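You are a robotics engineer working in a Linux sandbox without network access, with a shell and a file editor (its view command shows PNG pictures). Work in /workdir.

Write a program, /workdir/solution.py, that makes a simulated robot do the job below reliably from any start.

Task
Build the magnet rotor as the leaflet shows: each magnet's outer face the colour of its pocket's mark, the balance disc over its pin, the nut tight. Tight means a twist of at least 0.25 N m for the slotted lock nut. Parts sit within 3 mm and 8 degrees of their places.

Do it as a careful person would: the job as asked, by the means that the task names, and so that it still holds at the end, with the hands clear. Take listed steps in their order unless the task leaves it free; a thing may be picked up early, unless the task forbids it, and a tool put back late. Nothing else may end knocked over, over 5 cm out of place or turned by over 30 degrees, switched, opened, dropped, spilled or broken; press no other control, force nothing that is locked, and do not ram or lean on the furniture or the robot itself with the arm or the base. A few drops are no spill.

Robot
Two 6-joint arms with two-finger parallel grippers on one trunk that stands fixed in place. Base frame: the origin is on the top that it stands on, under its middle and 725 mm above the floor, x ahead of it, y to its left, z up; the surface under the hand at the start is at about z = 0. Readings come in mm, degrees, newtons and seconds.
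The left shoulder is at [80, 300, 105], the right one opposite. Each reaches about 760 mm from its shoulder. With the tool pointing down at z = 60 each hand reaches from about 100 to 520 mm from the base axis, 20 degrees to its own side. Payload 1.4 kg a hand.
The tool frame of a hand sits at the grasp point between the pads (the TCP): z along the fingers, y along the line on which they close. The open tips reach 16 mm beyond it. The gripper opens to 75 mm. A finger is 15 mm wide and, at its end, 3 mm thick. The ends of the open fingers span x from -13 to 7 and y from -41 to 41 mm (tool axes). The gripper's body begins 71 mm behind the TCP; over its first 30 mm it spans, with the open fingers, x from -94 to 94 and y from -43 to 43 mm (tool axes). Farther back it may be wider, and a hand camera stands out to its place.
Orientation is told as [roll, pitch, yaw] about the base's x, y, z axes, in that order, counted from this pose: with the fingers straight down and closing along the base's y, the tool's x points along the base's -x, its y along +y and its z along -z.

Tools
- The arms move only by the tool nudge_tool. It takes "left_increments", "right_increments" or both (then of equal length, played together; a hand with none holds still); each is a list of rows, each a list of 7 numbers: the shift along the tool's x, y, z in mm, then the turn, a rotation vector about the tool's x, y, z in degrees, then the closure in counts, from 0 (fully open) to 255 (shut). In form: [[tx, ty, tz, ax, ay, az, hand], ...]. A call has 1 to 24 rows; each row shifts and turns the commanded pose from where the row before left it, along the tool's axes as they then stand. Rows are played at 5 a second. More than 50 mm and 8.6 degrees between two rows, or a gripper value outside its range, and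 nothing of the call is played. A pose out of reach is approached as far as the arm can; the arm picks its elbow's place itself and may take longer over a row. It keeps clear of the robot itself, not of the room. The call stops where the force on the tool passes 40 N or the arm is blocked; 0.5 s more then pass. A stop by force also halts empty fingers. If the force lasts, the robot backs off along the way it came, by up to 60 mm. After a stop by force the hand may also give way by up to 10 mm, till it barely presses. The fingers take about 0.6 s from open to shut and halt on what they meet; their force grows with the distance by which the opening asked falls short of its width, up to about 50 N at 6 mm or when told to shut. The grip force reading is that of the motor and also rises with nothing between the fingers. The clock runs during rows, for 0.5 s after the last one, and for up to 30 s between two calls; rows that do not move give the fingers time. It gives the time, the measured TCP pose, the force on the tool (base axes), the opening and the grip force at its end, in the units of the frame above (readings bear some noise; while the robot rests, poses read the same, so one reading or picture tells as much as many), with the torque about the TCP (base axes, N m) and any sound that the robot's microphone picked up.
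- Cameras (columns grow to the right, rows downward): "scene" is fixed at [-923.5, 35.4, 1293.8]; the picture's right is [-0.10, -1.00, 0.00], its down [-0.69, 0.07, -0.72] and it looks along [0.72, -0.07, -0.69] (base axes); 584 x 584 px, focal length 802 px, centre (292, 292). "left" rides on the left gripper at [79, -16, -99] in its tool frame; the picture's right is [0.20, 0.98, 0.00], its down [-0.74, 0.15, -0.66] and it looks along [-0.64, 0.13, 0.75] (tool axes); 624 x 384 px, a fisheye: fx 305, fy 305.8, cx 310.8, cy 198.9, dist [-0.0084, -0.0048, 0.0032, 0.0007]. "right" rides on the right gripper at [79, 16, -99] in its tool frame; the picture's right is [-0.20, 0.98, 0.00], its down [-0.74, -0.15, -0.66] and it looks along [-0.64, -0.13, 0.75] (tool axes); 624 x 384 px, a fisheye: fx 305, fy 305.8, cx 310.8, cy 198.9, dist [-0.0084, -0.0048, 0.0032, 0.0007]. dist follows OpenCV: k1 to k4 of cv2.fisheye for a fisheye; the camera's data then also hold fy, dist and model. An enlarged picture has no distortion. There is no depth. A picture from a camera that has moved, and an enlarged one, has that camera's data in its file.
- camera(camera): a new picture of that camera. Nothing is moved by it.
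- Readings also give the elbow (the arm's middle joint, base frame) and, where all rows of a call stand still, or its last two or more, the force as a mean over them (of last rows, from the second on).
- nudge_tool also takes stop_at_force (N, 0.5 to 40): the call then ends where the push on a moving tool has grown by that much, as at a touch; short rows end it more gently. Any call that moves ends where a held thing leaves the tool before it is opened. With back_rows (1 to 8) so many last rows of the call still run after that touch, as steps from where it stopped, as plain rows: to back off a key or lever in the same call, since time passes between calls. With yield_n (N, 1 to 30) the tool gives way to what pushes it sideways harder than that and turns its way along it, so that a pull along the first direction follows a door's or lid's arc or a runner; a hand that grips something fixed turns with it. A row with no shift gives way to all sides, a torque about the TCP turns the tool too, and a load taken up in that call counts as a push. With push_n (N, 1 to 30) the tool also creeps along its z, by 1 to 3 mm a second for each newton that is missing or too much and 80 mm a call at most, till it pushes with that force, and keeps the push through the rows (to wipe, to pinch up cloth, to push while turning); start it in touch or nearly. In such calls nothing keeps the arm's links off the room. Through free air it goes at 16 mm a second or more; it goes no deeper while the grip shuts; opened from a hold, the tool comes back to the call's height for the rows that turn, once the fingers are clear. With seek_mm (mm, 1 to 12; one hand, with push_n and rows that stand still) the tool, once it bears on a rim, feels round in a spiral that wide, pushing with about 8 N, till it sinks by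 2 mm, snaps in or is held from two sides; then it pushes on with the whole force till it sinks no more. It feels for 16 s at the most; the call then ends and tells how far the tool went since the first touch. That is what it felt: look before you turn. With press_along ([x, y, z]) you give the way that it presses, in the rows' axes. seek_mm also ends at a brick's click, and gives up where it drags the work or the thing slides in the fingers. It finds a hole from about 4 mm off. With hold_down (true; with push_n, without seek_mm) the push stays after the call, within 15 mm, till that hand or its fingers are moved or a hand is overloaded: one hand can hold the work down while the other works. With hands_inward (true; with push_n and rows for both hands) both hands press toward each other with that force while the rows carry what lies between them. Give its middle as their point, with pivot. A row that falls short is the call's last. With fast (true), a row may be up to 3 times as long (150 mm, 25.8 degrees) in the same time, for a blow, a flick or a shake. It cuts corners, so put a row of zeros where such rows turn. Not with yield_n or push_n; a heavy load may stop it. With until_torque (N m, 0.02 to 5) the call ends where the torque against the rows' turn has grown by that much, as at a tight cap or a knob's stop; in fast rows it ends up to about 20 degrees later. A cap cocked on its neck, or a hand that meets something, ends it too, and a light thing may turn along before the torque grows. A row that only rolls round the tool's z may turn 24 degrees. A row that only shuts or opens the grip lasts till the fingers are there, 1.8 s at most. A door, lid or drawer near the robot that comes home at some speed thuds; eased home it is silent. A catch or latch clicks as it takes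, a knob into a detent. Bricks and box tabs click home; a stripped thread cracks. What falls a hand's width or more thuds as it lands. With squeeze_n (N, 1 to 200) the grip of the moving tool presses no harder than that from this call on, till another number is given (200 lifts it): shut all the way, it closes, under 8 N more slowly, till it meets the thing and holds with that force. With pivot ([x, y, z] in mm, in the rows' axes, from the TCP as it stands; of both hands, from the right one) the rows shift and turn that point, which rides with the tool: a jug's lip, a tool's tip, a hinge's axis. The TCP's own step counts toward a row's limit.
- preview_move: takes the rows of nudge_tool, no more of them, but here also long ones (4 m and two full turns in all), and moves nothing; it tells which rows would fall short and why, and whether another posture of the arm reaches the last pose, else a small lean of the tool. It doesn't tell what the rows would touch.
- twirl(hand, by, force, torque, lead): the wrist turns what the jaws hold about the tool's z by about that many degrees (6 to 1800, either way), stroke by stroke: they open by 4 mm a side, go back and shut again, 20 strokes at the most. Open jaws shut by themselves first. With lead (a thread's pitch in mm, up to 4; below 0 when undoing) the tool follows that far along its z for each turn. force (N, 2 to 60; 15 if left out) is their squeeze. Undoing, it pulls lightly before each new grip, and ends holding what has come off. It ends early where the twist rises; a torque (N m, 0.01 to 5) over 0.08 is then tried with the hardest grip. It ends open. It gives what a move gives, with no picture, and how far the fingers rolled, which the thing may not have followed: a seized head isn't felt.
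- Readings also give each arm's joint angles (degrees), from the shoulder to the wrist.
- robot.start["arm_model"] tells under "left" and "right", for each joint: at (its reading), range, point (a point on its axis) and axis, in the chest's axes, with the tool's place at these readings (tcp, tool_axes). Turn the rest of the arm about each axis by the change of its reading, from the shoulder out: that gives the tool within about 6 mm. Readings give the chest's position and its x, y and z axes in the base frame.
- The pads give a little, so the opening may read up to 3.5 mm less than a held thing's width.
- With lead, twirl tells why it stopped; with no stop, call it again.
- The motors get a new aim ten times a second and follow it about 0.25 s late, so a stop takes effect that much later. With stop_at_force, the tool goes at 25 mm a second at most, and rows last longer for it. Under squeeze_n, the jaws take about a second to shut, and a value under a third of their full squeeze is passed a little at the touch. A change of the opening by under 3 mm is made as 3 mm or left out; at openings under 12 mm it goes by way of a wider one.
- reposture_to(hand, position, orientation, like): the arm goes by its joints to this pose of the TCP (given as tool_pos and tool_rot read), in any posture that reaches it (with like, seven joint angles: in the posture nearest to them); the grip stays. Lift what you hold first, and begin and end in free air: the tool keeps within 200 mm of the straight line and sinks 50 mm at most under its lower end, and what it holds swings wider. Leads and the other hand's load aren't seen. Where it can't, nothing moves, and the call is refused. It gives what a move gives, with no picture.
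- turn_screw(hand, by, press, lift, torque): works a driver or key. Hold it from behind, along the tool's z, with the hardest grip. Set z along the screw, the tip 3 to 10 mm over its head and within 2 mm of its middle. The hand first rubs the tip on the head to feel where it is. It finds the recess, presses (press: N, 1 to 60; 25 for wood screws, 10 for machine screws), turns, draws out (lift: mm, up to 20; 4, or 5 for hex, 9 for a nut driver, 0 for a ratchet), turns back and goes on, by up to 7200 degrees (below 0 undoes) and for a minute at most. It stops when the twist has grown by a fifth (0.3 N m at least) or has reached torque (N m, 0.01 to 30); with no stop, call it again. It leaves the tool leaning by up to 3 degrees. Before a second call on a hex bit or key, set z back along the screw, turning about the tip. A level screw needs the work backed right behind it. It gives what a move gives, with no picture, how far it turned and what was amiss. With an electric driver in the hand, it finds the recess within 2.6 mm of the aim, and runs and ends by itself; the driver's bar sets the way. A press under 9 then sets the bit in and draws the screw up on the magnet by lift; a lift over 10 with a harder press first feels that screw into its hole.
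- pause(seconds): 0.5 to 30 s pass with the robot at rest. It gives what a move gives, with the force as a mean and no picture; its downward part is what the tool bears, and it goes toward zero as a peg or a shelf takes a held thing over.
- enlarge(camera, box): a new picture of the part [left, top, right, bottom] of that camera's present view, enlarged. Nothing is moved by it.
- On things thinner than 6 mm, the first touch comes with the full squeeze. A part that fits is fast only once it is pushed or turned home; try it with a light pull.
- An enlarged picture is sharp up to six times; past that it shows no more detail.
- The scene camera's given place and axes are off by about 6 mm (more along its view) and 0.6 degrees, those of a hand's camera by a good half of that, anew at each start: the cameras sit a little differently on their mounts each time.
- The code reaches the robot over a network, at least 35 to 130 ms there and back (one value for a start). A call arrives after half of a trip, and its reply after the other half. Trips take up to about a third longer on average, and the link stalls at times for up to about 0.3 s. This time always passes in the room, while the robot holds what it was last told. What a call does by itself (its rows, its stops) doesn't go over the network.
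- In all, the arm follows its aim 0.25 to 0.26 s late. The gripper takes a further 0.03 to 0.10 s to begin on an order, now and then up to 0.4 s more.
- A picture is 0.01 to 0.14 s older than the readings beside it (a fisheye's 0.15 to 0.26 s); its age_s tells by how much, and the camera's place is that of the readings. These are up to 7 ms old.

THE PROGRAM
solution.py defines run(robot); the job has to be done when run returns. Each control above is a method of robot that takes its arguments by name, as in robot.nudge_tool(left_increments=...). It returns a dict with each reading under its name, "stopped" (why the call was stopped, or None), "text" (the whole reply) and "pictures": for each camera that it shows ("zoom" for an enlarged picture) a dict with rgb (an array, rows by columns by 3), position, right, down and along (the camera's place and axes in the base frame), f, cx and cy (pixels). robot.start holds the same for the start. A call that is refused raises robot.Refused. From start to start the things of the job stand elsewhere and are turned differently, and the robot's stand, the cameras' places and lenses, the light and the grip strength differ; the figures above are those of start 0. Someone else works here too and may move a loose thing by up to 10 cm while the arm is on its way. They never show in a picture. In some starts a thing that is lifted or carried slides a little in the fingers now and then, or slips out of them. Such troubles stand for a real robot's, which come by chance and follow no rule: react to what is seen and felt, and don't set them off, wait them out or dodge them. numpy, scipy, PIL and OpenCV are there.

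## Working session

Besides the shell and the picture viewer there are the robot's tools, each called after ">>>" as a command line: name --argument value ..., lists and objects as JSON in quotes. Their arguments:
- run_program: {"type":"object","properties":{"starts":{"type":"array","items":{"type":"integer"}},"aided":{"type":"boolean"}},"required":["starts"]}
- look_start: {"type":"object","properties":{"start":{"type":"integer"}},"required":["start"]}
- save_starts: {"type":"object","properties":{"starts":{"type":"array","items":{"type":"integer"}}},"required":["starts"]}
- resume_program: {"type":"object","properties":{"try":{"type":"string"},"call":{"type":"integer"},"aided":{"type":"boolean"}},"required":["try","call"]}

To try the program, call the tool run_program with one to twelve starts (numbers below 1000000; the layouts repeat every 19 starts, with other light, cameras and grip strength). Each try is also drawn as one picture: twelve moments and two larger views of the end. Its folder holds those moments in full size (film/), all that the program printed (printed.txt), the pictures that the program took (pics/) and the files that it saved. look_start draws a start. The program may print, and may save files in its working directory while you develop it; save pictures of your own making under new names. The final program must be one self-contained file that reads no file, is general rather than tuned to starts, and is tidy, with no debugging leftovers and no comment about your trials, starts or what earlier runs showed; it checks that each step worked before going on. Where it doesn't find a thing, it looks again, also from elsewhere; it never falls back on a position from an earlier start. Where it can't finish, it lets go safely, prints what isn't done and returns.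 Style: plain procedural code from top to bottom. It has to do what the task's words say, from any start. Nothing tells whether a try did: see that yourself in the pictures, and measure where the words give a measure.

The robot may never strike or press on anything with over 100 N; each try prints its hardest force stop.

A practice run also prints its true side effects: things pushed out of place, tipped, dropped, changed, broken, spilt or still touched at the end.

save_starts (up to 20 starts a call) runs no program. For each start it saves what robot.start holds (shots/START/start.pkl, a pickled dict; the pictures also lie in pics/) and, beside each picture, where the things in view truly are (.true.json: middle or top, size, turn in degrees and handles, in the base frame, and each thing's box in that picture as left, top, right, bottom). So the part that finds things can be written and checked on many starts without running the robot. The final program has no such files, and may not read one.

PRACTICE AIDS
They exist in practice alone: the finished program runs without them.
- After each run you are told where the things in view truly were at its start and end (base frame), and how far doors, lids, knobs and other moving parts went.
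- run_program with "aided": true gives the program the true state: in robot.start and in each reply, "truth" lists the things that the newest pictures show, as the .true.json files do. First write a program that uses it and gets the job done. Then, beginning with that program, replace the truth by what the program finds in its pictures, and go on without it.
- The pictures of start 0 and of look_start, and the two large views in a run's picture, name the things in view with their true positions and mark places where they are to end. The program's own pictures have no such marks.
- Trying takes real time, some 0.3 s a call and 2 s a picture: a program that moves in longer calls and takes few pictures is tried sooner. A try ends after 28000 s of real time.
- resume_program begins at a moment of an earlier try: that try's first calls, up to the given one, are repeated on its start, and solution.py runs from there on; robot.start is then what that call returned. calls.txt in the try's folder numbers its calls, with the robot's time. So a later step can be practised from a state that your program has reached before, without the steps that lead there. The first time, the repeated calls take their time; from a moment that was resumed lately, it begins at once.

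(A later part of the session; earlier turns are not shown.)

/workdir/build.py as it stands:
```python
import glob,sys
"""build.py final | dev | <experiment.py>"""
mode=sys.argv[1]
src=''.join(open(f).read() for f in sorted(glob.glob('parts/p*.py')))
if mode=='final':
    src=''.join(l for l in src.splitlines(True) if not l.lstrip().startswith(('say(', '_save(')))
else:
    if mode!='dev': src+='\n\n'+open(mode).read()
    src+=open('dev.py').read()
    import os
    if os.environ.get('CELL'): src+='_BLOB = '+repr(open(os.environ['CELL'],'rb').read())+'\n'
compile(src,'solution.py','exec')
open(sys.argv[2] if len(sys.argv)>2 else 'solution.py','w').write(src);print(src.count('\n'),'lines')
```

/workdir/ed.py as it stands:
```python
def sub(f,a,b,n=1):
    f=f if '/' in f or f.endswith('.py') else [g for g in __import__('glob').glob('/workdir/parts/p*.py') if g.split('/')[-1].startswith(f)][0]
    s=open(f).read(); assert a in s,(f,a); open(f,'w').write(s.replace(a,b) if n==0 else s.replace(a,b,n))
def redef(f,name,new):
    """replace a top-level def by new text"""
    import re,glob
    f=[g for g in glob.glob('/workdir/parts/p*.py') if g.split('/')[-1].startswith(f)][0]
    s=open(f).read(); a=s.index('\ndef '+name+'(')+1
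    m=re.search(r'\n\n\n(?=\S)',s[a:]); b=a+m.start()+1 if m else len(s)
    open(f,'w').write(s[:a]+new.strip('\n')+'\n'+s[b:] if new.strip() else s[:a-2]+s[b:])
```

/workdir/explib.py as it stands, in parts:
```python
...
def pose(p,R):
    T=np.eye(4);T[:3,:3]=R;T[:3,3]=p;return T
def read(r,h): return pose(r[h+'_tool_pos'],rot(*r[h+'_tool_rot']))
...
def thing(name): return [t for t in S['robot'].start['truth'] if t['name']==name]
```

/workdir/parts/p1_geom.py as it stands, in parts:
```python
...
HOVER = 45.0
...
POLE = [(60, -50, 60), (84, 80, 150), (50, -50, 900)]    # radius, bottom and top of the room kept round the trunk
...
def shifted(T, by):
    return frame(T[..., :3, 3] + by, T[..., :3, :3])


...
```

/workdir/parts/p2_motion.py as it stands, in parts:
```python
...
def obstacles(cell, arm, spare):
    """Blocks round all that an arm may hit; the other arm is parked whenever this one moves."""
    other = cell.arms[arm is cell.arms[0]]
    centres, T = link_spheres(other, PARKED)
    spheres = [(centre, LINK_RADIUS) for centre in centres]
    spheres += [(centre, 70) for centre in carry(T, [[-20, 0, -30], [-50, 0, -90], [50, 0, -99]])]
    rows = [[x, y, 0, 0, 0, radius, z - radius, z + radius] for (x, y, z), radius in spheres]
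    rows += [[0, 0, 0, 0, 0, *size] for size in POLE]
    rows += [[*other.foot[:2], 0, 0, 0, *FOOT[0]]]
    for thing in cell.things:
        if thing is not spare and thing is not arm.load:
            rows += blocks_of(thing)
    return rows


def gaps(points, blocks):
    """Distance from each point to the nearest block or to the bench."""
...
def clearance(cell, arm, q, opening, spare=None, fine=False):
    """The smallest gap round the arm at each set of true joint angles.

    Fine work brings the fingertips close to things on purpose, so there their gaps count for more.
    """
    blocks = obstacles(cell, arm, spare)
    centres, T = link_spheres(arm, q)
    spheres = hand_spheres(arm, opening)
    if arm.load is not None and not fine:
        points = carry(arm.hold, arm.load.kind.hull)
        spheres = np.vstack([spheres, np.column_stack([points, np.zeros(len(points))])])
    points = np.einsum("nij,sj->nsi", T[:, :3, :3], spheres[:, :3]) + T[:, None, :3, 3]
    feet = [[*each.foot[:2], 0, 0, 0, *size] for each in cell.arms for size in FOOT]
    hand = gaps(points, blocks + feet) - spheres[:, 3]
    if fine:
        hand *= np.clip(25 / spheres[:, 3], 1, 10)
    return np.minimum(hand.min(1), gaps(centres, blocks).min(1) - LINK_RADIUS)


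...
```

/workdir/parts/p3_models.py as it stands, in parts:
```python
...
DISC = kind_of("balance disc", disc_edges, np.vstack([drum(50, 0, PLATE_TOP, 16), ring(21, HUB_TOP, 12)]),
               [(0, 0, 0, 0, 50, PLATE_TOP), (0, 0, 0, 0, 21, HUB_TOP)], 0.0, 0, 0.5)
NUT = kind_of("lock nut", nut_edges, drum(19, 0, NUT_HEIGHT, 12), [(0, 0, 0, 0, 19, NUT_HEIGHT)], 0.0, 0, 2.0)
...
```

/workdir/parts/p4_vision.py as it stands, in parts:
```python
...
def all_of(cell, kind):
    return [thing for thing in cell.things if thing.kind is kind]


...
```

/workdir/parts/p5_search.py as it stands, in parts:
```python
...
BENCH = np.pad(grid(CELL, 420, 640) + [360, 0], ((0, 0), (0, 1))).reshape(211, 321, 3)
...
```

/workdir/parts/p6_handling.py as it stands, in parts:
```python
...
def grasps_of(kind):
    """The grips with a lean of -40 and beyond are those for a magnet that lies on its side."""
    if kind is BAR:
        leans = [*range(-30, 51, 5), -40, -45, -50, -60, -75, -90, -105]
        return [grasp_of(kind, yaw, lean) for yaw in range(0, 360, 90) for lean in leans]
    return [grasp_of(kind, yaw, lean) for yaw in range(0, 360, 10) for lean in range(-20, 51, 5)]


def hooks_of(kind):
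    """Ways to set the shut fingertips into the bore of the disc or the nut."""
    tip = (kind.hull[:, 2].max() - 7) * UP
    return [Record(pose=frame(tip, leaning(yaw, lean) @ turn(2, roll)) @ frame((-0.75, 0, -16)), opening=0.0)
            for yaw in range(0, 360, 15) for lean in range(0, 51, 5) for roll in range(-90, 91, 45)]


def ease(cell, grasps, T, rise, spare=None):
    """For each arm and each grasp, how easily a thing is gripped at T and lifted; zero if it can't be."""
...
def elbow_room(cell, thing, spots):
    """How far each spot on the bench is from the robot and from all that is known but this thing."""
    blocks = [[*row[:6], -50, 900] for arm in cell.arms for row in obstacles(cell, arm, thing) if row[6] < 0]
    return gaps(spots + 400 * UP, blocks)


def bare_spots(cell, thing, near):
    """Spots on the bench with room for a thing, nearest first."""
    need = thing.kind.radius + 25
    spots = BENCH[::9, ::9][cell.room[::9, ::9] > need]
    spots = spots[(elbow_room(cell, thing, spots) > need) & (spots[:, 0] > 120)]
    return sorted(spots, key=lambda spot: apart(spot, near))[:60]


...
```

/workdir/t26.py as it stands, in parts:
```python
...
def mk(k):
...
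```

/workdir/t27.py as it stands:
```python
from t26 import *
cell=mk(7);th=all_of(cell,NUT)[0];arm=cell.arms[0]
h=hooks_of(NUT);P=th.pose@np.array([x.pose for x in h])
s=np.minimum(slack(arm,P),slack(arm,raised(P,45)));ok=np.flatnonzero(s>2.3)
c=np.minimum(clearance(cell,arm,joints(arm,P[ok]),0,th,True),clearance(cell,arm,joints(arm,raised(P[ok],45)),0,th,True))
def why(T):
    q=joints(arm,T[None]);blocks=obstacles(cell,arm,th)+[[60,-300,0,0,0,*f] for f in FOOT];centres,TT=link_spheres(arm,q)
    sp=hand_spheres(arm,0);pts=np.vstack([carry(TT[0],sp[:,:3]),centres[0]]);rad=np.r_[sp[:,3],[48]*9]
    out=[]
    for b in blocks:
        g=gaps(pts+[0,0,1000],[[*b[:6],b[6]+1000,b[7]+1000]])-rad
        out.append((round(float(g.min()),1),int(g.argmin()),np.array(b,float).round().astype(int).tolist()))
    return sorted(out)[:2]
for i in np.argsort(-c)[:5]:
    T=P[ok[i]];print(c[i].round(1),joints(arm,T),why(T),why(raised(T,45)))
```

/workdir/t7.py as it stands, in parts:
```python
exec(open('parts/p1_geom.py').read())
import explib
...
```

```bash
cd /workdir && python - <<'E'
from ed import *
import re
s=open('parts/p1_geom.py').read()
s=re.sub(r'POLE = .*\nFOOT = .*\n','''# The room kept round the trunk and round an arm's foot: half sizes, corner radius, bottom and top.
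TRUNK = [(0, 0, 58, -50, 55), (0, 0, 46, -50, 900)]
FOOT = [(0, 75, 43, -50, 58), (0, 0, 67, -50, 135), (0, 0, 55, -50, 250)]
''',s)
open('parts/p1_geom.py','w').write(s)
sub('p2',"""    rows += [[0, 0, 0, 0, 0, *size] for size in POLE]
    rows += [[*other.foot[:2], 0, 0, 0, *FOOT[0]]]
""","""    rows += [[0, 0, 0, *size] for size in TRUNK] + [[*other.foot[:2], 0, *size] for size in FOOT]
""")
sub('p2',"""    feet = [[*each.foot[:2], 0, 0, 0, *size] for each in cell.arms for size in FOOT]
    hand = gaps(points, blocks + feet) - spheres[:, 3]
""","""    hand = gaps(points, blocks + [[*arm.foot[:2], 0, *size] for size in FOOT]) - spheres[:, 3]
""")
E
sed -i 's/\[\[60,-300,0,0,0,\*f\] for f in FOOT\]/[]/' t27.py
python t26.py | cut -c1-112; python t27.py
```

```text
 0 core [ 332. -163.] | disc [108. 112.] take 31(343) direct 24 |  nut [ 534. -491.] take 28(113) direct 25 | ta
 1 core [ 332. -163.] | disc [171.  77.] take 31(523) direct 26 |  nut [ 533. -448.] take 30(127) direct 26 | ta
 2 core [ 332. -163.] | disc [106.  86.] take 31(306) direct 25 |  nut [ 648. -248.] take 20(26) direct 20 | tak
 3 core [350. -20.] | disc [ 694. -142.] take 11(5) direct 0 |  nut [ 155. -166.] take 31(323) direct 25 | take 
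 4 core [ 368. -198.] | disc [131. 135.] take 31(406) direct 26 |  nut [ 471. -457.] take 31(254) direct 26 | ta
 5 core [ 403. -233.] | disc [148.  63.] take 31(484) direct 26 |  nut [ 504. -403.] take 31(200) direct 26 | ta
 6 core [ 297. -198.] | disc [150. 173.] take 31(228) direct 26 |  nut [ 490. -414.] take 31(215) direct 28 | ta
 7 core [ 270. -200.] | disc [258. 204.] take 31(399) direct 22 |  nut [ 137. -252.] take 0(0) direct 0 | take [
 8 core [ 332. -163.] | disc [185. 200.] take 31(288) direct 22 |  nut [ 588. -296.] take 25(85) direct 25 | tak
 9 core [ 332. -163.] | disc [153.  69.] take 31(462) direct 26 |  nut [ 519. -348.] take 31(216) direct 26 | ta
10 core [ 332. -163.] | disc [ 44. 138.] take 28(39) direct 12 |  nut [ 250. -291.] take 31(251) direct 26 | tak
11 core [ 332. -163.] | disc [155. 195.] take 29(161) direct 22 |  nut [ 442. -123.] take 31(11) direct 26 | tak
12 core [ 403. -233.] | disc [189.  -7.] take 31(585) direct 26 |  nut [ 662. -212.] take 18(13) direct 18 | tak
13 core [332. 163.] | disc [538. 450.] take 28(122) direct 25 |  nut [379.  16.] take 31(417) direct 26 | take [
14 core [332. 163.] | disc [543. 480.] take 26(105) direct 25 |  nut [  79. -121.] take 31(196) direct 25 | take
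15 core [ 297. -127.] | disc [194. 165.] take 31(403) direct 26 |  nut [ 523. -240.] take 31(195) direct 26 | ta
16 core [ 403. -233.] | disc [191. 121.] take 31(546) direct 26 |  nut [ 266. -394.] take 31(329) direct 26 | ta
17 core [332. 163.] | disc [578. 456.] take 24(67) direct 24 |  nut [103.  -1.] take 30(89) direct 18 | take [31
18 core [350. -20.] | disc [677.  10.] take 0(0) direct 0 |  nut [ 84. -81.] take 31(150) direct 24 | take [25 2
5.2 [-75.87  53.22  54.42  46.06 -14.98  17.39] [(5.0, 38, [270, -200, -90, 0, 0, 55, -50, 99]), (15.4, 35, [60, -300, 0, 0, 0, 67, -50, 135])] [(12.7, 48, [154, -300, 0, 0, 0, 70, 312, 452]), (15.1, 48, [252, -300, 0, 0, 0, 70, 314, 454])]
2.6 [-81.13  44.17  70.96  36.26   9.43  61.72] [(2.5, 35, [60, -300, 0, 0, 0, 67, -50, 135]), (2.7, 38, [270, -200, -90, 0, 0, 55, -50, 99])] [(3.9, 48, [60, -300, 0, 0, 0, 55, -50, 250]), (4.8, 24, [60, -300, 0, 0, 0, 67, -50, 135])]
1.4 [-76.21  36.76  92.19   5.38 -23.08 -20.95] [(0.9, 30, [60, -300, 0, 0, 0, 67, -50, 135]), (12.9, 30, [60, -300, 0, 0, 0, 55, -50, 250])] [(12.9, 30, [60, -300, 0, 0, 0, 55, -50, 250]), (14.8, 28, [60, -300, 0, 0, 0, 67, -50, 135])]
1.2 [-77.67  54.19  51.27  50.23  -6.    31.97] [(1.2, 38, [270, -200, -90, 0, 0, 55, -50, 99]), (5.9, 35, [60, -300, 0, 0, 0, 67, -50, 135])] [(9.4, 46, [154, -300, 0, 0, 0, 70, 312, 452]), (11.3, 35, [60, -300, 0, 0, 0, 67, -50, 135])]
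0.0 [-80.56  49.35  60.04  46.77   7.73  61.92] [(0.0, 38, [270, -200, -90, 0, 0, 55, -50, 99]), (0.4, 35, [60, -300, 0, 0, 0, 67, -50, 135])] [(1.9, 48, [60, -300, 0, 0, 0, 55, -50, 250]), (2.9, 24, [60, -300, 0, 0, 0, 67, -50, 135])]
```

```bash
cd /workdir && cat > t32.py <<'E'
from t26 import *
import time
def plan(k,kind,move=(0,0)):
    cell=mk(k);cell.room=np.full(BENCH.shape[:2],999.);thing=all_of(cell,kind)[0];thing.pose=shifted(thing.pose,[*move,0])
    hooks, grasps = hooks_of(thing.kind), grasps_of(thing.kind);t=time.time()
    print(k,move,'take',ease(cell,grasps,thing.pose,HOVER,thing).max(),'hook',ease(cell,hooks,thing.pose,HOVER,thing).max(1),end=' ')
    for spot in bare_spots(cell, thing, thing.pose):
        way = np.linspace(thing.pose[:3, 3], spot, 5)
        poses = [shifted(thing.pose, point - way[0]) for point in way]
        if elbow_room(cell, thing, way[1:]).min() > thing.kind.radius and ease(cell, grasps, poses[-1], HOVER, thing).max() > 18:
            scores = np.min([ease(cell, hooks, T, HOVER, thing) for T in poses[::2]], axis=0)
            if scores.max() > 0: print(spot,scores.max(),round(time.time()-t,1));break
    else: print('none',round(time.time()-t,1))
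if __name__=='__main__':
  for m in ((0,0),(3,0),(-3,0),(0,3),(0,-3),(-6,-6)): plan(7,NUT,m)
  plan(18,DISC);plan(3,DISC)
E
python t32.py
```

```text
7 (0, 0) take 0.0 hook [12.23 25.  ] [ 156. -100.    0.] 23.293677012125652 0.6
7 (3, 0) take 0.0 hook [10.08 22.86] [ 156. -100.    0.] 20.96251678466797 0.4
7 (-3, 0) take 0.0 hook [14.44 22.92] [ 156. -100.    0.] 21.055705388387047 0.4
7 (0, 3) take 0.0 hook [10.29 25.25] [ 156. -100.    0.] 25.248892148335777 0.4
7 (0, -3) take 0.0 hook [14.24 23.01] [ 156. -100.    0.] 21.16018040974935 0.6
7 (-6, -6) take 0.0 hook [14.3  16.31] [ 156. -100.    0.] 16.312982241312667 0.6
18 (0, 0) take 0.0 hook [17.5  17.18] [624. -64.   0.] 17.5 0.5
3 (0, 0) take 11.253267818027073 hook [ 0.  17.5] [ 624. -136.    0.] 17.5 0.4
```

```bash
cd /workdir && python build.py dev
```

```text
1959 lines
```

>>> run_program --starts '[3,7,18,10]' --aided true

```text
start 3: the program ran to its end; ended at 1102 s after 702 calls; force stops 0; side effects: none; picture: runs/026_start3/film.png
truly, at the start (base frame, mm): rotor magnet middle [524.0, 146.0, 27.0], turned -158.0 degrees; rotor magnet middle [548.0, 87.0, 27.0], turned 22.0 degrees; rotor magnet middle [479.0, 129.0, 27.0], turned -158.0 degrees; rotor magnet middle [503.0, 69.0, 27.0], turned -158.0 degrees; rotor magnet middle [174.0, 30.0, 27.0], turned -4.0 degrees; rotor magnet middle [169.0, -34.0, 27.0], turned 176.0 degrees; rotor magnet middle [126.0, 33.0, 27.0], turned 176.0 degrees; rotor magnet middle [122.0, -31.0, 27.0], turned -4.0 degrees; balance disc middle [694.0, -142.0, 9.0], turned 165.0 degrees; slotted lock nut middle [155.0, -166.0, 7.0], turned -18.0 degrees; leaflet middle [436.0, -365.0, 133.0], turned -174.0 degrees; rotor core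 middle [350.0, -20.0, 84.0], turned 180.0 degrees; magnet holder middle [513.0, 108.0, 10.0], turned -158.0 degrees; magnet holder middle [148.0, -1.0, 10.0], turned 176.0 degrees
truly, at the end (base frame, mm): rotor magnet middle [306.0, -18.0, 76.0], turned 177.0 degrees; rotor magnet middle [394.0, -22.0, 76.0], turned -3.0 degrees; rotor magnet middle [352.0, 24.0, 76.0], turned 87.0 degrees; rotor magnet middle [383.0, 10.0, 76.0], turned -137.0 degrees; rotor magnet middle [348.0, -64.0, 76.0], turned -92.0 degrees; rotor magnet middle [317.0, -50.0, 76.0], turned 42.0 degrees; rotor magnet middle [379.0, -53.0, 76.0], turned 132.0 degrees; rotor magnet middle [321.0, 13.0, 76.0], turned -48.0 degrees; balance disc middle [350.0, -20.0, 108.0], turned 177.0 degrees; slotted lock nut middle [350.0, -20.0, 124.0], turned -9.0 degrees; leaflet middle [436.0, -365.0, 133.0], turned -174.0 degrees; rotor core middle [350.0, -20.0, 84.0], turned 177.0 degrees
Setback: the magnet slipped out of the fingers.
Setback: the balance disc slipped out of the fingers.
The rotor is built.

start 7: the program ran to its end; ended at 1791 s after 1085 calls; force stops 0; side effects: none; picture: runs/026_start7/film.png
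truly, at the start (base frame, mm): rotor magnet middle [244.0, -7.0, 27.0], turned -107.0 degrees; rotor magnet middle [306.0, -26.0, 27.0], turned 73.0 degrees; rotor magnet middle [230.0, -53.0, 27.0], turned -107.0 degrees; rotor magnet middle [292.0, -72.0, 27.0], turned -107.0 degrees; rotor magnet middle [208.0, -327.0, 27.0], turned 76.0 degrees; rotor magnet middle [270.0, -342.0, 27.0], turned -104.0 degrees; rotor magnet middle [197.0, -374.0, 27.0], turned -104.0 degrees; rotor magnet middle [259.0, -389.0, 27.0], turned 76.0 degrees; balance disc middle [258.0, 204.0, 9.0], turned -57.0 degrees; slotted lock nut middle [137.0, -252.0, 7.0], turned 103.0 degrees; rotor core middle [270.0, -200.0, 84.0], turned -90.0 degrees; magnet holder middle [233.0, -358.0, 10.0], turned -104.0 degrees; leaflet middle [547.0, -126.0, 133.0], turned -97.0 degrees; magnet holder middle [268.0, -39.0, 10.0], turned -107.0 degrees; oil seal middle [571.0, -654.0, 8.0], turned 24.0 degrees
truly, at the end (base frame, mm): rotor magnet middle [239.0, -169.0, 76.0], turned -45.0 degrees; rotor magnet middle [239.0, -232.0, 76.0], turned 45.0 degrees; rotor magnet middle [270.0, -244.0, 76.0], turned -90.0 degrees; rotor magnet middle [301.0, -169.0, 76.0], turned -135.0 degrees; rotor magnet middle [314.0, -200.0, 76.0], turned 0.0 degrees; rotor magnet middle [226.0, -200.0, 76.0], turned -180.0 degrees; rotor magnet middle [270.0, -156.0, 76.0], turned 89.0 degrees; balance disc middle [270.0, -200.0, 116.0], turned -74.0 degrees; slotted lock nut middle [137.0, -252.0, 7.0], turned 103.0 degrees; rotor core middle [270.0, -200.0, 84.0], turned -90.0 degrees; magnet holder middle [233.0, -358.0, 10.0], turned -104.0 degrees; leaflet middle [547.0, -126.0, 133.0], turned -97.0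 degrees; magnet holder middle [268.0, -39.0, 10.0], turned -107.0 degrees
Setback: the balance disc slipped out of the fingers.
Setback: the disc does not go over its pin.
Setback: the disc does not go over its pin.
Setback: the disc does not go over its pin.
Setback: the disc does not go over its pin.
Setback: the disc does not go over its pin.
Setback: the disc does not go over its pin.
Setback: the disc does not go over its pin.
Not done: the balance disc, the lock nut.

start 18: the program ran to its end; ended at 1132 s after 727 calls; force stops 0; side effects: none; picture: runs/026_start18/film.png
truly, at the start (base frame, mm): rotor magnet middle [514.0, 123.0, 27.0], turned -156.0 degrees; rotor magnet middle [539.0, 65.0, 27.0], turned 24.0 degrees; rotor magnet middle [470.0, 104.0, 27.0], turned -156.0 degrees; rotor magnet middle [495.0, 46.0, 27.0], turned -156.0 degrees; rotor magnet middle [203.0, 81.0, 27.0], turned 9.0 degrees; rotor magnet middle [213.0, 18.0, 27.0], turned -171.0 degrees; rotor magnet middle [156.0, 73.0, 27.0], turned -171.0 degrees; rotor magnet middle [166.0, 10.0, 27.0], turned 9.0 degrees; balance disc middle [677.0, 10.0, 9.0], turned 92.0 degrees; slotted lock nut middle [84.0, -81.0, 7.0], turned -85.0 degrees; leaflet middle [470.0, -320.0, 133.0], turned -161.0 degrees; rotor core middle [350.0, -20.0, 84.0], turned 180.0 degrees; magnet holder middle [504.0, 84.0, 10.0], turned -156.0 degrees; magnet holder middle [184.0, 45.0, 10.0], turned -171.0 degrees
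truly, at the end (base frame, mm): rotor magnet middle [352.0, 24.0, 76.0], turned 87.0 degrees; rotor magnet middle [394.0, -22.0, 76.0], turned -3.0 degrees; rotor magnet middle [348.0, -63.0, 76.0], turned -93.0 degrees; rotor magnet middle [383.0, 10.0, 76.0], turned -139.0 degrees; rotor magnet middle [317.0, -49.0, 76.0], turned 42.0 degrees; rotor magnet middle [306.0, -18.0, 76.0], turned 177.0 degrees; rotor magnet middle [380.0, -52.0, 76.0], turned 132.0 degrees; rotor magnet middle [320.0, 13.0, 76.0], turned -48.0 degrees; balance disc middle [350.0, -20.0, 108.0], turned 177.0 degrees; slotted lock nut middle [350.0, -20.0, 124.0], turned 168.0 degrees; leaflet middle [470.0, -320.0, 133.0], turned -161.0 degrees; rotor core middle [350.0, -20.0, 84.0], turned 177.0 degrees; magnet holder middle [184.0, 45.0, 10.0], turned -171.0 degrees
Setback: the balance disc is not where it was.
Setback: the balance disc is not where it was.
Setback: the balance disc lies otherwise than thought.
The rotor is built.

start 10: the program ran to its end; ended at 1047 s after 655 calls; force stops 0; side effects: none; picture: runs/026_start10/film.png
truly, at the start (base frame, mm): rotor magnet middle [255.0, -8.0, 27.0], turned -41.0 degrees; rotor magnet middle [297.0, 41.0, 27.0], turned 139.0 degrees; rotor magnet middle [291.0, -39.0, 27.0], turned -41.0 degrees; rotor magnet middle [333.0, 9.0, 27.0], turned -41.0 degrees; rotor magnet middle [482.0, -219.0, 27.0], turned 109.0 degrees; rotor magnet middle [542.0, -198.0, 27.0], turned -71.0 degrees; rotor magnet middle [498.0, -264.0, 27.0], turned -71.0 degrees; rotor magnet middle [558.0, -243.0, 27.0], turned 109.0 degrees; balance disc middle [44.0, 138.0, 9.0], turned -29.0 degrees; slotted lock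 nut middle [250.0, -291.0, 7.0], turned -13.0 degrees; rotor core middle [332.0, -163.0, 84.0], turned -45.0 degrees; magnet holder middle [520.0, -231.0, 10.0], turned -71.0 degrees; magnet holder middle [294.0, 1.0, 10.0], turned -41.0 degrees; leaflet middle [519.0, 61.0, 133.0], turned -49.0 degrees
truly, at the end (base frame, mm): rotor magnet middle [365.0, -133.0, 76.0], turned 42.0 degrees; rotor magnet middle [303.0, -130.0, 76.0], turned 132.0 degrees; rotor magnet middle [330.0, -207.0, 76.0], turned 87.0 degrees; rotor magnet middle [362.0, -195.0, 76.0], turned -48.0 degrees; rotor magnet middle [300.0, -192.0, 76.0], turned -138.0 degrees; rotor magnet middle [335.0, -119.0, 76.0], turned -93.0 degrees; rotor magnet middle [288.0, -161.0, 76.0], turned -3.0 degrees; rotor magnet middle [376.0, -165.0, 76.0], turned 177.0 degrees; balance disc middle [333.0, -163.0, 108.0], turned -47.0 degrees; slotted lock nut middle [332.0, -163.0, 124.0], turned 15.0 degrees; rotor core middle [332.0, -163.0, 84.0], turned -48.0 degrees; magnet holder middle [521.0, -233.0, 10.0], turned -72.0 degrees; leaflet middle [519.0, 61.0, 133.0], turned -49.0 degrees
Setback: the fingers did not close on the lock nut.
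The rotor is built.
```

```bash
cd /workdir; grep -nE "SETBACK|\] pin|turn disc|on shaft|hole|lower|pick bal|identify bal" runs/026_start7/dev.txt | cut -c1-250 | head -60
```

```text
47:[17 29] identify balance disc 0.86 [264.7 210.7  -4.7] [0. 0. 1.] [([258.0, 204.0, 9.0], -57.0, 0, [0.0, 18.0])]
48:[17 29] hole 0.17 0.00 35.00
69:[40 91] pin {0: array([], dtype=float64), 90: array([1.], dtype=float32), 180: array([1.], dtype=float32), 270: array([0.], dtype=float32)}
72:[42 95] pin {0: array([14.], dtype=float32), 90: array([1., 3.], dtype=float32), 180: array([1., 0.], dtype=float32), 270: array([0., 1.], dtype=float32)}
75:[44 100] pin {0: array([14.], dtype=float32), 90: array([1., 3., 0.], dtype=float32), 180: array([1., 0., 1.], dtype=float32), 270: array([0., 1., 0.], dtype=float32)}
311:[291 448] pick balance disc right [262.9 204.4   0. ] lean 30 width 42.00
314:[293 455] hole 0.17 0.05 358.50
322:[302 472] SETBACK the balance disc slipped out of the fingers
328:[306 480] on shaft balance disc 0.38 [ 0.  -0.1 -1.   0.7 -0.1  6.9] [([347.0, -115.0, 21.0], -70.0, 15, [-4.0, 46.0])]
332:[307 480] identify balance disc 0.19 [ 235.2 -390.7   11.1] [-0.2  0.   1. ] [([347.0, -115.0, 21.0], -70.0, 15, [-4.0, 46.0])]
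334:[308 480] identify balance disc 0.85 [ 340.7 -122.7   11.9] [-0.3  0.   1. ] [([347.0, -115.0, 21.0], -70.0, 15, [-4.0, 46.0])]
335:[308 480] hole 0.04 0.03 186.50
337:[308 480] pick balance disc right [ 340.7 -122.7   11.9] lean 15 width 42.00
341:[311 495] hole 0.04 0.04 141.00
399:[336 539] lower 0 [-0.4  0.8  6.9  0.8 -1.2  0.1] [([270.0, -200.0, 116.0], -70.0, 3, [103.0, 128.0])]
400:[337 541] lower 3 [-0.3  0.5  6.5  0.8 -1.3  2.4] [([270.0, -200.0, 115.0], -68.0, 3, [103.0, 128.0])]
401:[338 543] lower -3 [ 0.5 -0.3  6.3  0.6 -1.5 -0.1] [([270.0, -200.0, 115.0], -70.0, 3, [103.0, 128.0])]
402:[339 546] lower 6 [ 0.2  0.2  6.6  0.7 -1.2  5.7] [([270.0, -200.0, 115.0], -65.0, 3, [103.0, 128.0])]
403:[340 548] lower -6 [ 0.4 -0.4  6.4  0.5 -1.5 -3.2] [([270.0, -200.0, 116.0], -73.0, 3, [103.0, 128.0])]
406:[344 552] on shaft balance disc 0.88 [ 0.2  0.3  8.  -0.5 -3.2 -3.2] [([270.0, -200.0, 116.0], -73.0, 3, [103.0, 128.0])]
407:[344 552] hole 0.04 0.04 160.00
417:[346 559] on shaft balance disc 0.94 [ 0.3  0.   7.8  0.2 -2.9 -3.2] [([270.0, -200.0, 116.0], -73.0, 3, [103.0, 128.0])]
418:[346 559] hole 0.02 0.02 245.00
419:[346 559] turn disc -3.22 0 3.22 305 470 385.89
434:[356 577] lower 0 [-0.1 -0.3  6.2  0.2 -0.5 -0.5] [([270.0, -200.0, 116.0], -70.0, 3, [104.0, 127.0])]
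435:[357 579] lower 3 [-0.3  0.3  6.2  0.5 -0.3  1.2] [([270.0, -200.0, 115.0], -69.0, 4, [103.0, 128.0])]
436:[358 582] lower -3 [ 0.4 -1.5  6.3 -0.1 -0.6 -1.8] [([270.0, -200.0, 116.0], -71.0, 3, [103.0, 128.0])]
437:[359 584] lower 6 [-0.4  0.3  5.9  0.4 -0.4  3.3] [([270.0, -200.0, 115.0], -67.0, 4, [103.0, 128.0])]
438:[360 586] lower -6 [ 0.5 -1.4  6.1 -0.4 -1.1 -3.7] [([270.0, -200.0, 116.0], -73.0, 3, [103.0, 128.0])]
441:[364 591] on shaft balance disc 0.92 [ 0.3  0.1  7.9  0.6 -2.9 -3.7] [([270.0, -200.0, 116.0], -73.0, 3, [103.0, 128.0])]
442:[364 591] hole 0.02 0.02 155.00
447:[366 594] on shaft balance disc 0.93 [ 0.3  0.1  7.9  0.5 -2.9 -3.7] [([270.0, -200.0, 116.0], -73.0, 3, [103.0, 128.0])]
448:[366 594] hole 0.02 0.02 204.00
449:[366 594] turn disc -3.69 0 3.69 305 470 385.65
482:[382 621] lower 0 [ 0.3 -0.3  6.9 -0.  -0.5 -0.1] [([270.0, -200.0, 116.0], -69.0, 4, [103.0, 128.0])]
483:[383 623] lower 3 [-0.7  1.2  7.   0.2 -0.6  0.9] [([270.0, -200.0, 116.0], -69.0, 4, [103.0, 128.0])]
484:[384 625] lower -3 [-0.  -0.2  6.7  0.1 -0.7 -1. ] [([270.0, -200.0, 116.0], -70.0, 4, [103.0, 128.0])]
485:[385 628] lower 6 [-0.6  1.5  6.7  0.1 -0.7  2.8] [([270.0, -200.0, 116.0], -67.0, 4, [103.0, 128.0])]
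486:[386 630] lower -6 [-0.   0.1  6.4 -0.1 -0.8 -3.3] [([270.0, -200.0, 116.0], -72.0, 3, [104.0, 128.0])]
489:[390 634] on shaft balance disc 0.91 [ 0.3  0.2  8.   1.3 -2.9 -3.2] [([270.0, -200.0, 116.0], -72.0, 3, [104.0, 128.0])]
490:[390 634] hole 0.02 0.02 151.50
494:[392 638] on shaft balance disc 0.93 [ 0.1  0.1  8.2  1.4 -3.1 -3.2] [([270.0, -200.0, 116.0], -72.0, 3, [104.0, 128.0])]
495:[392 638] hole 0.02 0.02 229.50
496:[392 638] turn disc -3.16 0 3.16 305 465 383.42
515:[403 654] lower 0 [-0.5 -0.2  7.4  0.2 -0.9  0.3] [([270.0, -200.0, 116.0], -69.0, 3, [104.0, 127.0])]
516:[404 657] lower 3 [-0.9  0.   6.5  0.3 -0.7  1.7] [([270.0, -200.0, 116.0], -69.0, 4, [103.0, 128.0])]
517:[405 659] lower -3 [-0.2 -1.5  6.6 -0.2 -0.9 -0.8] [([270.0, -200.0, 115.0], -70.0, 3, [103.0, 127.0])]
518:[406 661] lower 6 [-1.1  0.6  6.8  0.2 -0.7  3.6] [([270.0, -200.0, 116.0], -67.0, 4, [103.0, 128.0])]
519:[407 664] lower -6 [ 0.  -1.3  6.4 -0.3 -1.  -3.3] [([270.0, -200.0, 116.0], -73.0, 3, [103.0, 128.0])]
522:[411 668] on shaft balance disc 0.92 [ 0.3  0.1  7.8  0.9 -2.8 -3.3] [([270.0, -200.0, 116.0], -73.0, 3, [104.0, 127.0])]
523:[411 668] hole 0.02 0.02 234.00
532:[413 671] on shaft balance disc 0.93 [ 0.3  0.1  7.8  0.9 -2.9 -3.3] [([270.0, -200.0, 116.0], -73.0, 3, [104.0, 127.0])]
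533:[413 671] hole 0.02 0.02 236.50
534:[413 671] turn disc -3.28 0 3.28 305 470 385.86
545:[421 685] lower 0 [-0.1  0.1  6.6  0.2 -0.6 -0.3] [([270.0, -200.0, 115.0], -70.0, 4, [103.0, 128.0])]
546:[422 688] lower 3 [-0.4  1.   6.3  0.4 -0.5  1.2] [([270.0, -200.0, 115.0], -69.0, 4, [103.0, 128.0])]
547:[423 690] lower -3 [ 0.3 -1.   6.  -0.1 -0.7 -1.2] [([270.0, -200.0, 115.0], -70.0, 4, [103.0, 128.0])]
548:[424 692] lower 6 [-0.4  0.6  6.3  0.4 -0.4  2.7] [([270.0, -200.0, 115.0], -67.0, 4, [103.0, 128.0])]
549:[425 695] lower -6 [ 0.6 -0.9  6.4 -0.3 -0.8 -3. ] [([270.0, -200.0, 115.0], -72.0, 3, [103.0, 128.0])]
552:[429 699] on shaft balance disc 0.91 [ 0.3  0.1  7.8  0.7 -3.  -3. ] [([270.0, -200.0, 116.0], -72.0, 3, [103.0, 128.0])]
```

View /workdir/runs/026_start7/film.png

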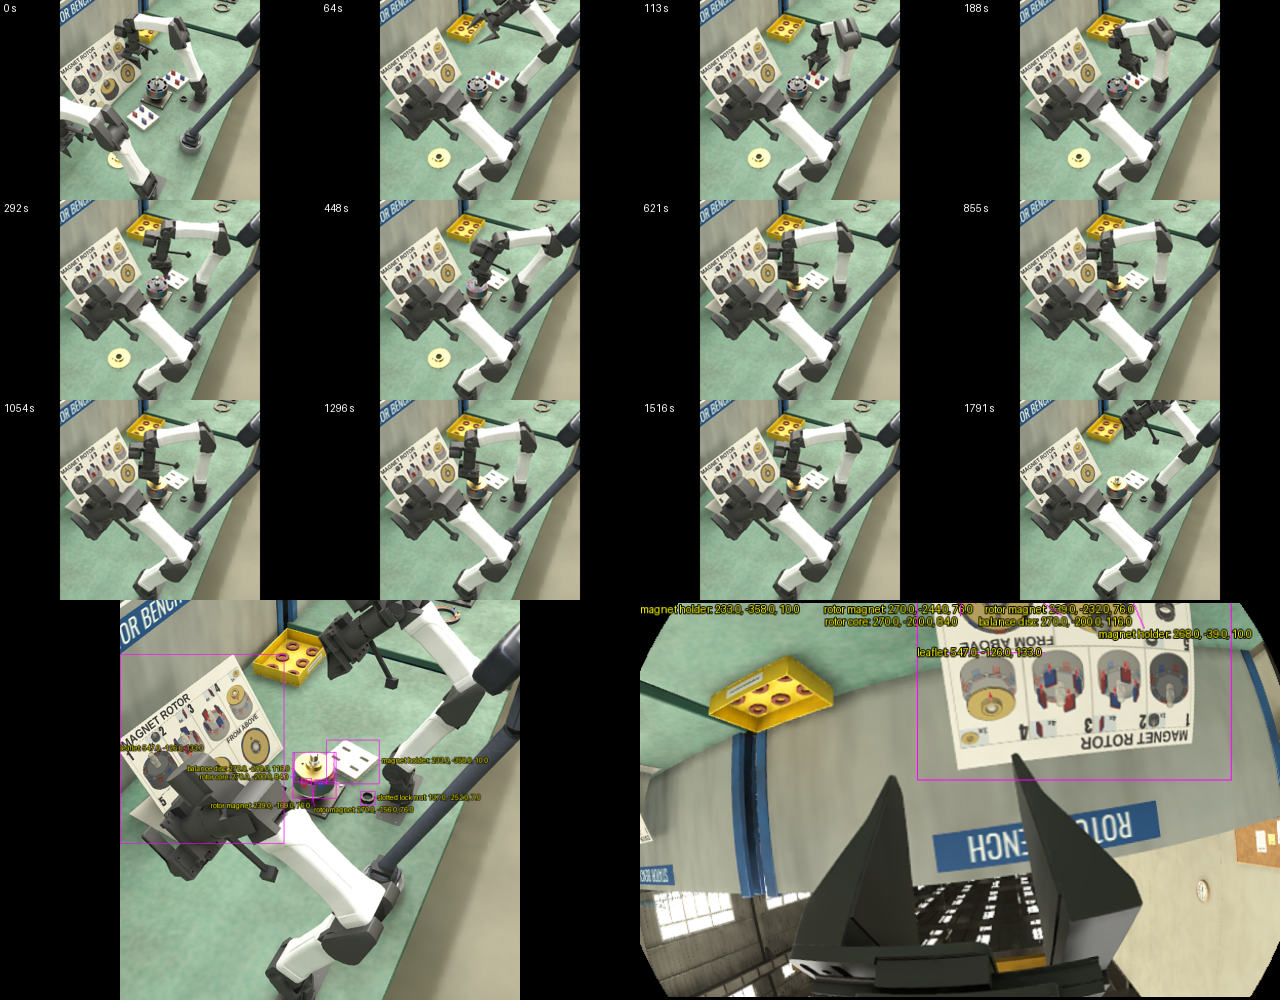

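```bash
cd /workdir && n=$(grep -n "deep" runs/026_start18/dev.txt | tail -1 | cut -d: -f1); tail -n +$n runs/026_start18/dev.txt | grep -vE "\] (spot|travel|slots|pin|float|pockets|line up|  seen) " | cut -c1-200 | head -75
```

```text
[482 643] deep 7 [ 0.4  0.3  2.8  0.2 -0.1  0.3]
[486 647] fit 187 q 0.90 n 254 [-0.3  1.6 -0.7  0.2 -0.3  0.1]
[486 647] released [([381.0, -51.0, 76.0], 135.0, 0, [54.0, 99.0])]
[486 647] fetch 0.00 25.00 0.00
[486 647] rake left [688.6  21.7   0. ] [588. -64.   0.] 17.50 [-0.7  0.2 -0.7] [-22.1  61.2  51.6  22.7   7.   97.1]
[489 658] fit 188 q 0.84 n 170 [-1.2 -0.4 -1.2  0.1 -0.  -0. ]
[489 658] hole 0.22 0.02 1.00
[492 663] hooked [ 1.2 -4.3 -0.9  0.9  0.2 -0.4] [ 2.2 -1.6  3.7]
[494 670] fetch 20.50 24.97 20.50
[494 670] pick balance disc right [588. -64.   0.] lean 35 width 42.00
[497 681] fit 189 q 0.05 n 184 [-4.  -1.4 -1.3  2.4 -3.1  0. ]
[498 681] fit 190 q 0.12 n 185 [-4.3 -1.7 -2.7  2.1 -0.5  0. ]
[498 681] SETBACK the balance disc is not where it was
[502 686] fit 191 q 0.11 n 179 [-2.8 -0.3  3.7 -2.3  1.3 -0. ]
[502 686] identify balance disc 0.11 [648.9   0.4  14.6] [-0.2 -0.   1. ] [([657.0, -7.0, 9.0], 89.0, 0, [0.0, 18.0])]
[505 691] fit 192 q 0.92 n 182 [ 3.6  2.  -1.7 -0.1 -0.6  0. ]
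[505 691] identify balance disc 0.92 [671.6  -0.1  -1.7] [ 0. -0.  1.] [([657.0, -7.0, 9.0], 89.0, 0, [0.0, 18.0])]
[505 691] hole 0.17 0.04 180.50
[505 691] fetch 0.00 24.97 0.00
[505 691] rake left [671.6  -0.1  -1.7] [588. -64.   0.] 17.31 [-0.7  0.2 -0.7] [-24.1  58.8  57.   18.9   6.1  95.9]
[509 704] fit 193 q 0.82 n 171 [ 0.4  0.6  1.   0.1 -0.5  0. ]
[509 704] hole 0.21 0.03 2.50
[511 708] hooked [ 1.8 -3.6 -2.6  0.2  0.3 -0.2] [ 0.2 -1.9  4.4]
[513 715] fetch 20.39 24.97 20.39
[513 715] pick balance disc right [588. -64.   0.] lean 35 width 42.00
[518 730] fit 194 q 0.04 n 179 [ 0.9  2.5  2.1 -1.9  0.9  0. ]
[519 730] fit 195 q 0.14 n 186 [-6.8 -2.  -5.1  2.  -0.4 -0. ]
[519 730] SETBACK the balance disc is not where it was
[524 736] fit 196 q 0.86 n 191 [ 4.8  1.5 -2.8 -0.3 -0.3 -0. ]
[524 736] identify balance disc 0.86 [652.7 -16.3  -2.8] [ 0. -0.  1.] [([638.0, -20.0, 9.0], 87.0, 0, [0.0, 18.0])]
[524 736] hole 0.21 0.03 178.00
[524 736] fetch 7.12 24.97 0.00
[524 736] rake left [652.7 -16.3  -2.8] [588. -64.   0.] 18.89 [-0.5  0.5 -0.7] [ -28.1   56.    62.2   17.9  -13.4 -103.5]
[528 751] fit 197 q 0.89 n 179 [ 0.5 -0.5  2.4  0.5 -0.1 -0. ]
[528 751] hole 0.21 0.06 359.00
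[532 757] hooked [ 1.   3.7 -1.5 -0.8  0.3  0.3] [ 1.8 -0.4  3.7]
[534 763] fetch 20.51 24.97 20.50
[534 763] pick balance disc right [588. -64.   0.] lean 35 width 42.00
[538 776] fit 198 q 0.87 n 183 [-0.1 -0.5 -0.3  0.1 -0.2 -0. ]
[538 776] hole 0.25 0.06 1.00
[538 776] SETBACK the balance disc lies otherwise than thought
[539 778] fetch 19.07 24.97 19.00
[539 778] pick balance disc right [602.1 -49.5  -0.4] lean 40 width 42.00
[542 782] fit 199 q 0.90 n 183 [-0.1 -0.3  0.6  0.  -0.1 -0. ]
[542 782] hole 0.26 0.05 0.00
[548 790] grip [ 0.1  0.2  1.3 -0.1  0.1 -0.2] width 41.60
[554 803] fit 200 q 0.95 n 129 [-0.1 -0.1  0.2 -0.1 -0.6  0. ]
[554 803] fit 201 q 0.92 n 182 [ 0.3  0.8  0.4  0.9 -0.4 -0.4]
[559 809] fit 202 q 0.94 n 129 [-0.1 -0.   0.2 -0.  -0.6  0. ]
[559 809] fit 203 q 0.91 n 214 [ 0.1 -0.1  0.7  1.  -0.4 -0.1]
[560 811] enter 0 [0. 0. 0.] [ -0.2   1.3 -13.1   0.    0.1  -0.2]
[561 811] fit 204 q 0.91 n 129 [-0.1 -0.1  0.1 -0.  -0.5  0. ]
[561 811] fit 205 q 0.85 n 184 [-0.5  0.3  0.5  1.1 -0.3 -0. ]
[562 811] fit 206 q 0.92 n 129 [-0.  -0.   0.1 -0.1 -0.5  0. ]
[562 811] fit 207 q 0.84 n 184 [-0.   0.   0.4  1.1 -0.3  0. ]
[564 814] fit 208 q 0.92 n 129 [-0.  -0.1  0.1 -0.1 -0.5  0. ]
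[564 814] fit 209 q 0.81 n 151 [-0.1 -0.1  0.3  0.9 -0.3 -0. ]
[565 818] lower 0 [-1.3 -0.8 -0.3 -0.   0.3 -0.1] [([350.0, -20.0, 108.0], 180.0, 0, [99.0, 117.0])]
[569 822] fit 210 q 0.78 n 160 [-1.   0.7 -0.3  0.7 -0.3  0.2]
[569 822] fit 211 q 0.79 n 160 [-0.3  3.7 -3.5  0.7 -0.3  0.2]
[569 822] fit 212 q 0.78 n 160 [ 0.4 -2.3  2.9  0.7 -0.3  0.2]
[569 822] fit 213 q 0.78 n 160 [-1.7  6.7 -6.7  0.7 -0.3  0.2]
[569 822] fit 214 q 0.61 n 150 [-0.9 -1.9  2.5 -1.3  1.5  1.7]
[569 822] fit 215 q 0.21 n 188 [-0.1  2.  -2.2 -0.7 -2.2 -4.4]
[569 822] fit 216 q 0.59 n 147 [ 0.1 -3.9  6.   0.1  1.2 -0.9]
[569 822] fit 217 q 0.84 n 130 [ 0.1  0.3 -0.3 -0.1  0.1  0. ]
[569 822] on shaft balance disc 0.84 [  0.3  -0.1  -0.3  -0.    0.2 -90.1] [([350.0, -20.0, 108.0], 179.0, 0, [99.0, 117.0])]
[569 822] hole 0.10 0.04 0.50
[569 822] fetch 31.00 25.00 25.00
[569 822] pick lock nut right [ 94.6 -81.4   0. ] lean 20 width 38.00
[572 832] fit 218 q 0.89 n 140 [ 0.5 -1.   0.7  1.5  1.  -0. ]
[578 839] grip [-0.5  1.   0.3 -0.4  0.   0.3] width 36.80
[583 850] fit 219 q 0.82 n 113 [ 0.4 -0.1  0.1  0.1 -0.1 -0. ]
[583 850] fit 220 q 0.80 n 135 [-0.2  0.6  0.5  0.2 -0.1  0.2]
[592 859] fit 221 q 0.86 n 114 [ 0.4 -0.1  0.1  0.1 -0.1 -0. ]
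```

```bash
cd /workdir && grep -E "SETBACK|swept|stroke|!!|on shaft lock|grip" runs/026_start10/dev.txt | tail -42 | cut -c1-170
```

```text
[547 828] grip [-0.2  1.   0.7 -0.4  0.   0.1] width 36.70
[549 835] swept 155.55 -0.07 [ 4.3 -3.7  1. ] [([332.0, -163.0, 128.0], -74.0, 0, [121.0, 134.0])]
[553 844] on shaft lock nut 0.85 [-0.   0.1 21.8  0.7 -0.7  0. ] [([332.0, -163.0, 128.0], -74.0, 0, [121.0, 134.0])]
[561 854] grip [ 0.4  1.4  0.6 -0.2  0.1  0.3] width 37.00
[563 860] swept 155.65 0.06 [2.1 0.4 1. ] [([332.0, -163.0, 127.0], 131.0, 0, [120.0, 133.0])]
[567 869] on shaft lock nut 0.80 [ 0.1  0.1 21.2  0.7 -0.9  0. ] [([332.0, -163.0, 127.0], 131.0, 0, [120.0, 133.0])]
[571 874] grip [ 0.9 -0.1  0.2  0.2  0.2 -0. ] width 36.70
[573 881] swept 155.67 0.00 [ 4.  -3.2  0.9] [([332.0, -163.0, 126.0], -25.0, 0, [120.0, 133.0])]
[577 890] on shaft lock nut 0.86 [-0.1 -0.  20.6 -0.5 -0.1  0. ] [([332.0, -163.0, 126.0], -25.0, 0, [120.0, 133.0])]
[580 894] grip [ 1.   0.2 -0.5 -0.1  0.4  0.2] width 36.70
[582 901] swept 155.71 -0.05 [ 3.9 -2.   1. ] [([332.0, -163.0, 126.0], 179.0, 0, [119.0, 132.0])]
[586 910] on shaft lock nut 0.89 [-0.1  0.1 19.9  0.8 -0.6  0. ] [([332.0, -163.0, 126.0], 179.0, 0, [119.0, 132.0])]
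[592 918] grip [ 0.2 -0.4 -0.6  0.1  0.1  0.1] width 36.70
[594 924] swept 155.11 0.01 [1.  0.5 0.7] [([332.0, -163.0, 125.0], 25.0, 0, [118.0, 132.0])]
[598 934] on shaft lock nut 0.85 [-0.   0.1 19.3  0.4 -0.5  0. ] [([332.0, -163.0, 125.0], 25.0, 0, [118.0, 131.0])]
[604 941] grip [ 0.6 -0.6  0.3 -0.3  0.1  0.3] width 36.70
[605 944] swept 25.83 -0.06 [ 0.6 -1.6  0.9] [([332.0, -163.0, 125.0], -1.0, 0, [118.0, 131.0])]
[606 947] swept 51.61 -0.06 [1.8 3.  1.2] [([332.0, -163.0, 125.0], -27.0, 0, [118.0, 131.0])]
[607 950] swept 77.84 -0.06 [2.4 1.9 0.6] [([332.0, -163.0, 125.0], -53.0, 0, [118.0, 131.0])]
[608 953] swept 103.80 -0.06 [3.  0.6 0.9] [([332.0, -163.0, 125.0], -79.0, 0, [118.0, 131.0])]
[609 956] swept 129.42 -0.06 [ 3.9 -1.6  0.9] [([332.0, -163.0, 124.0], -105.0, 0, [118.0, 131.0])]
[610 959] swept 155.36 -0.06 [ 3.9 -2.2  0.8] [([332.0, -163.0, 124.0], -131.0, 0, [118.0, 131.0])]
[614 968] on shaft lock nut 0.85 [-0.1 -0.  18.7  0.7 -0.5  0. ] [([332.0, -163.0, 124.0], -131.0, 0, [118.0, 131.0])]
[621 976] grip [-1.2 -1.6 -3.7  0.2 -0.1  0. ] width 51.50
[622 977] SETBACK the fingers did not close on the lock nut
[623 979] stroke right 20 265 420
[626 984] on shaft lock nut 0.81 [-0.2 -0.  18.7  0.8 -0.4  0. ] [([332.0, -163.0, 124.0], -131.0, 0, [118.0, 131.0])]
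[628 987] grip [ 0.8 -0.2 -0.6 -0.2  0.2  0.1] width 36.70
[629 990] swept 25.68 0.03 [0.2 4.5 0.8] [([332.0, -163.0, 124.0], -156.0, 0, [118.0, 131.0])]
[630 993] swept 51.42 0.03 [1.3 2.5 0.7] [([332.0, -163.0, 124.0], 178.0, 0, [118.0, 131.0])]
[631 995] swept 76.83 0.03 [-1.9  0.1  1.1] [([332.0, -163.0, 124.0], 153.0, 0, [118.0, 131.0])]
[632 998] swept 102.95 0.03 [-2.1 -0.5  1.4] [([332.0, -163.0, 124.0], 127.0, 0, [117.0, 130.0])]
[633 1001] swept 128.70 0.03 [-1.5  1.   0.7] [([332.0, -163.0, 124.0], 102.0, 0, [117.0, 130.0])]
[634 1003] swept 154.35 0.03 [-0.5  1.8  0.5] [([332.0, -163.0, 124.0], 76.0, 0, [117.0, 130.0])]
[638 1012] on shaft lock nut 0.75 [-0.1  0.  17.9  0.4 -0.5  0. ] [([332.0, -163.0, 124.0], 76.0, 0, [117.0, 130.0])]
[640 1015] grip [ 0.5  0.1 -0.4  0.1 -0.1  0. ] width 36.70
[641 1018] swept 25.30 -0.03 [0.  2.5 0.6] [([332.0, -163.0, 124.0], 50.0, 0, [117.0, 130.0])]
[642 1021] swept 49.74 -0.03 [0.  0.4 3.2] [([332.0, -163.0, 124.0], 26.0, 0, [117.0, 130.0])]
[643 1023] swept 74.08 -0.03 [0.  1.1 6.3] [([332.0, -163.0, 124.0], 16.0, 0, [117.0, 130.0])]
[646 1028] on shaft lock nut 0.83 [ 0.1  0.1 17.6  0.4 -0.4  0. ] [([332.0, -163.0, 124.0], 16.0, 0, [117.0, 130.0])]
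[650 1034] grip [ 0.   0.9 -0.4 -0.2  0.3  0.3] width 36.70
[651 1037] swept 22.08 0.02 [-0.2  0.8  7.2] [([332.0, -163.0, 124.0], 15.0, 0, [117.0, 130.0])]
```

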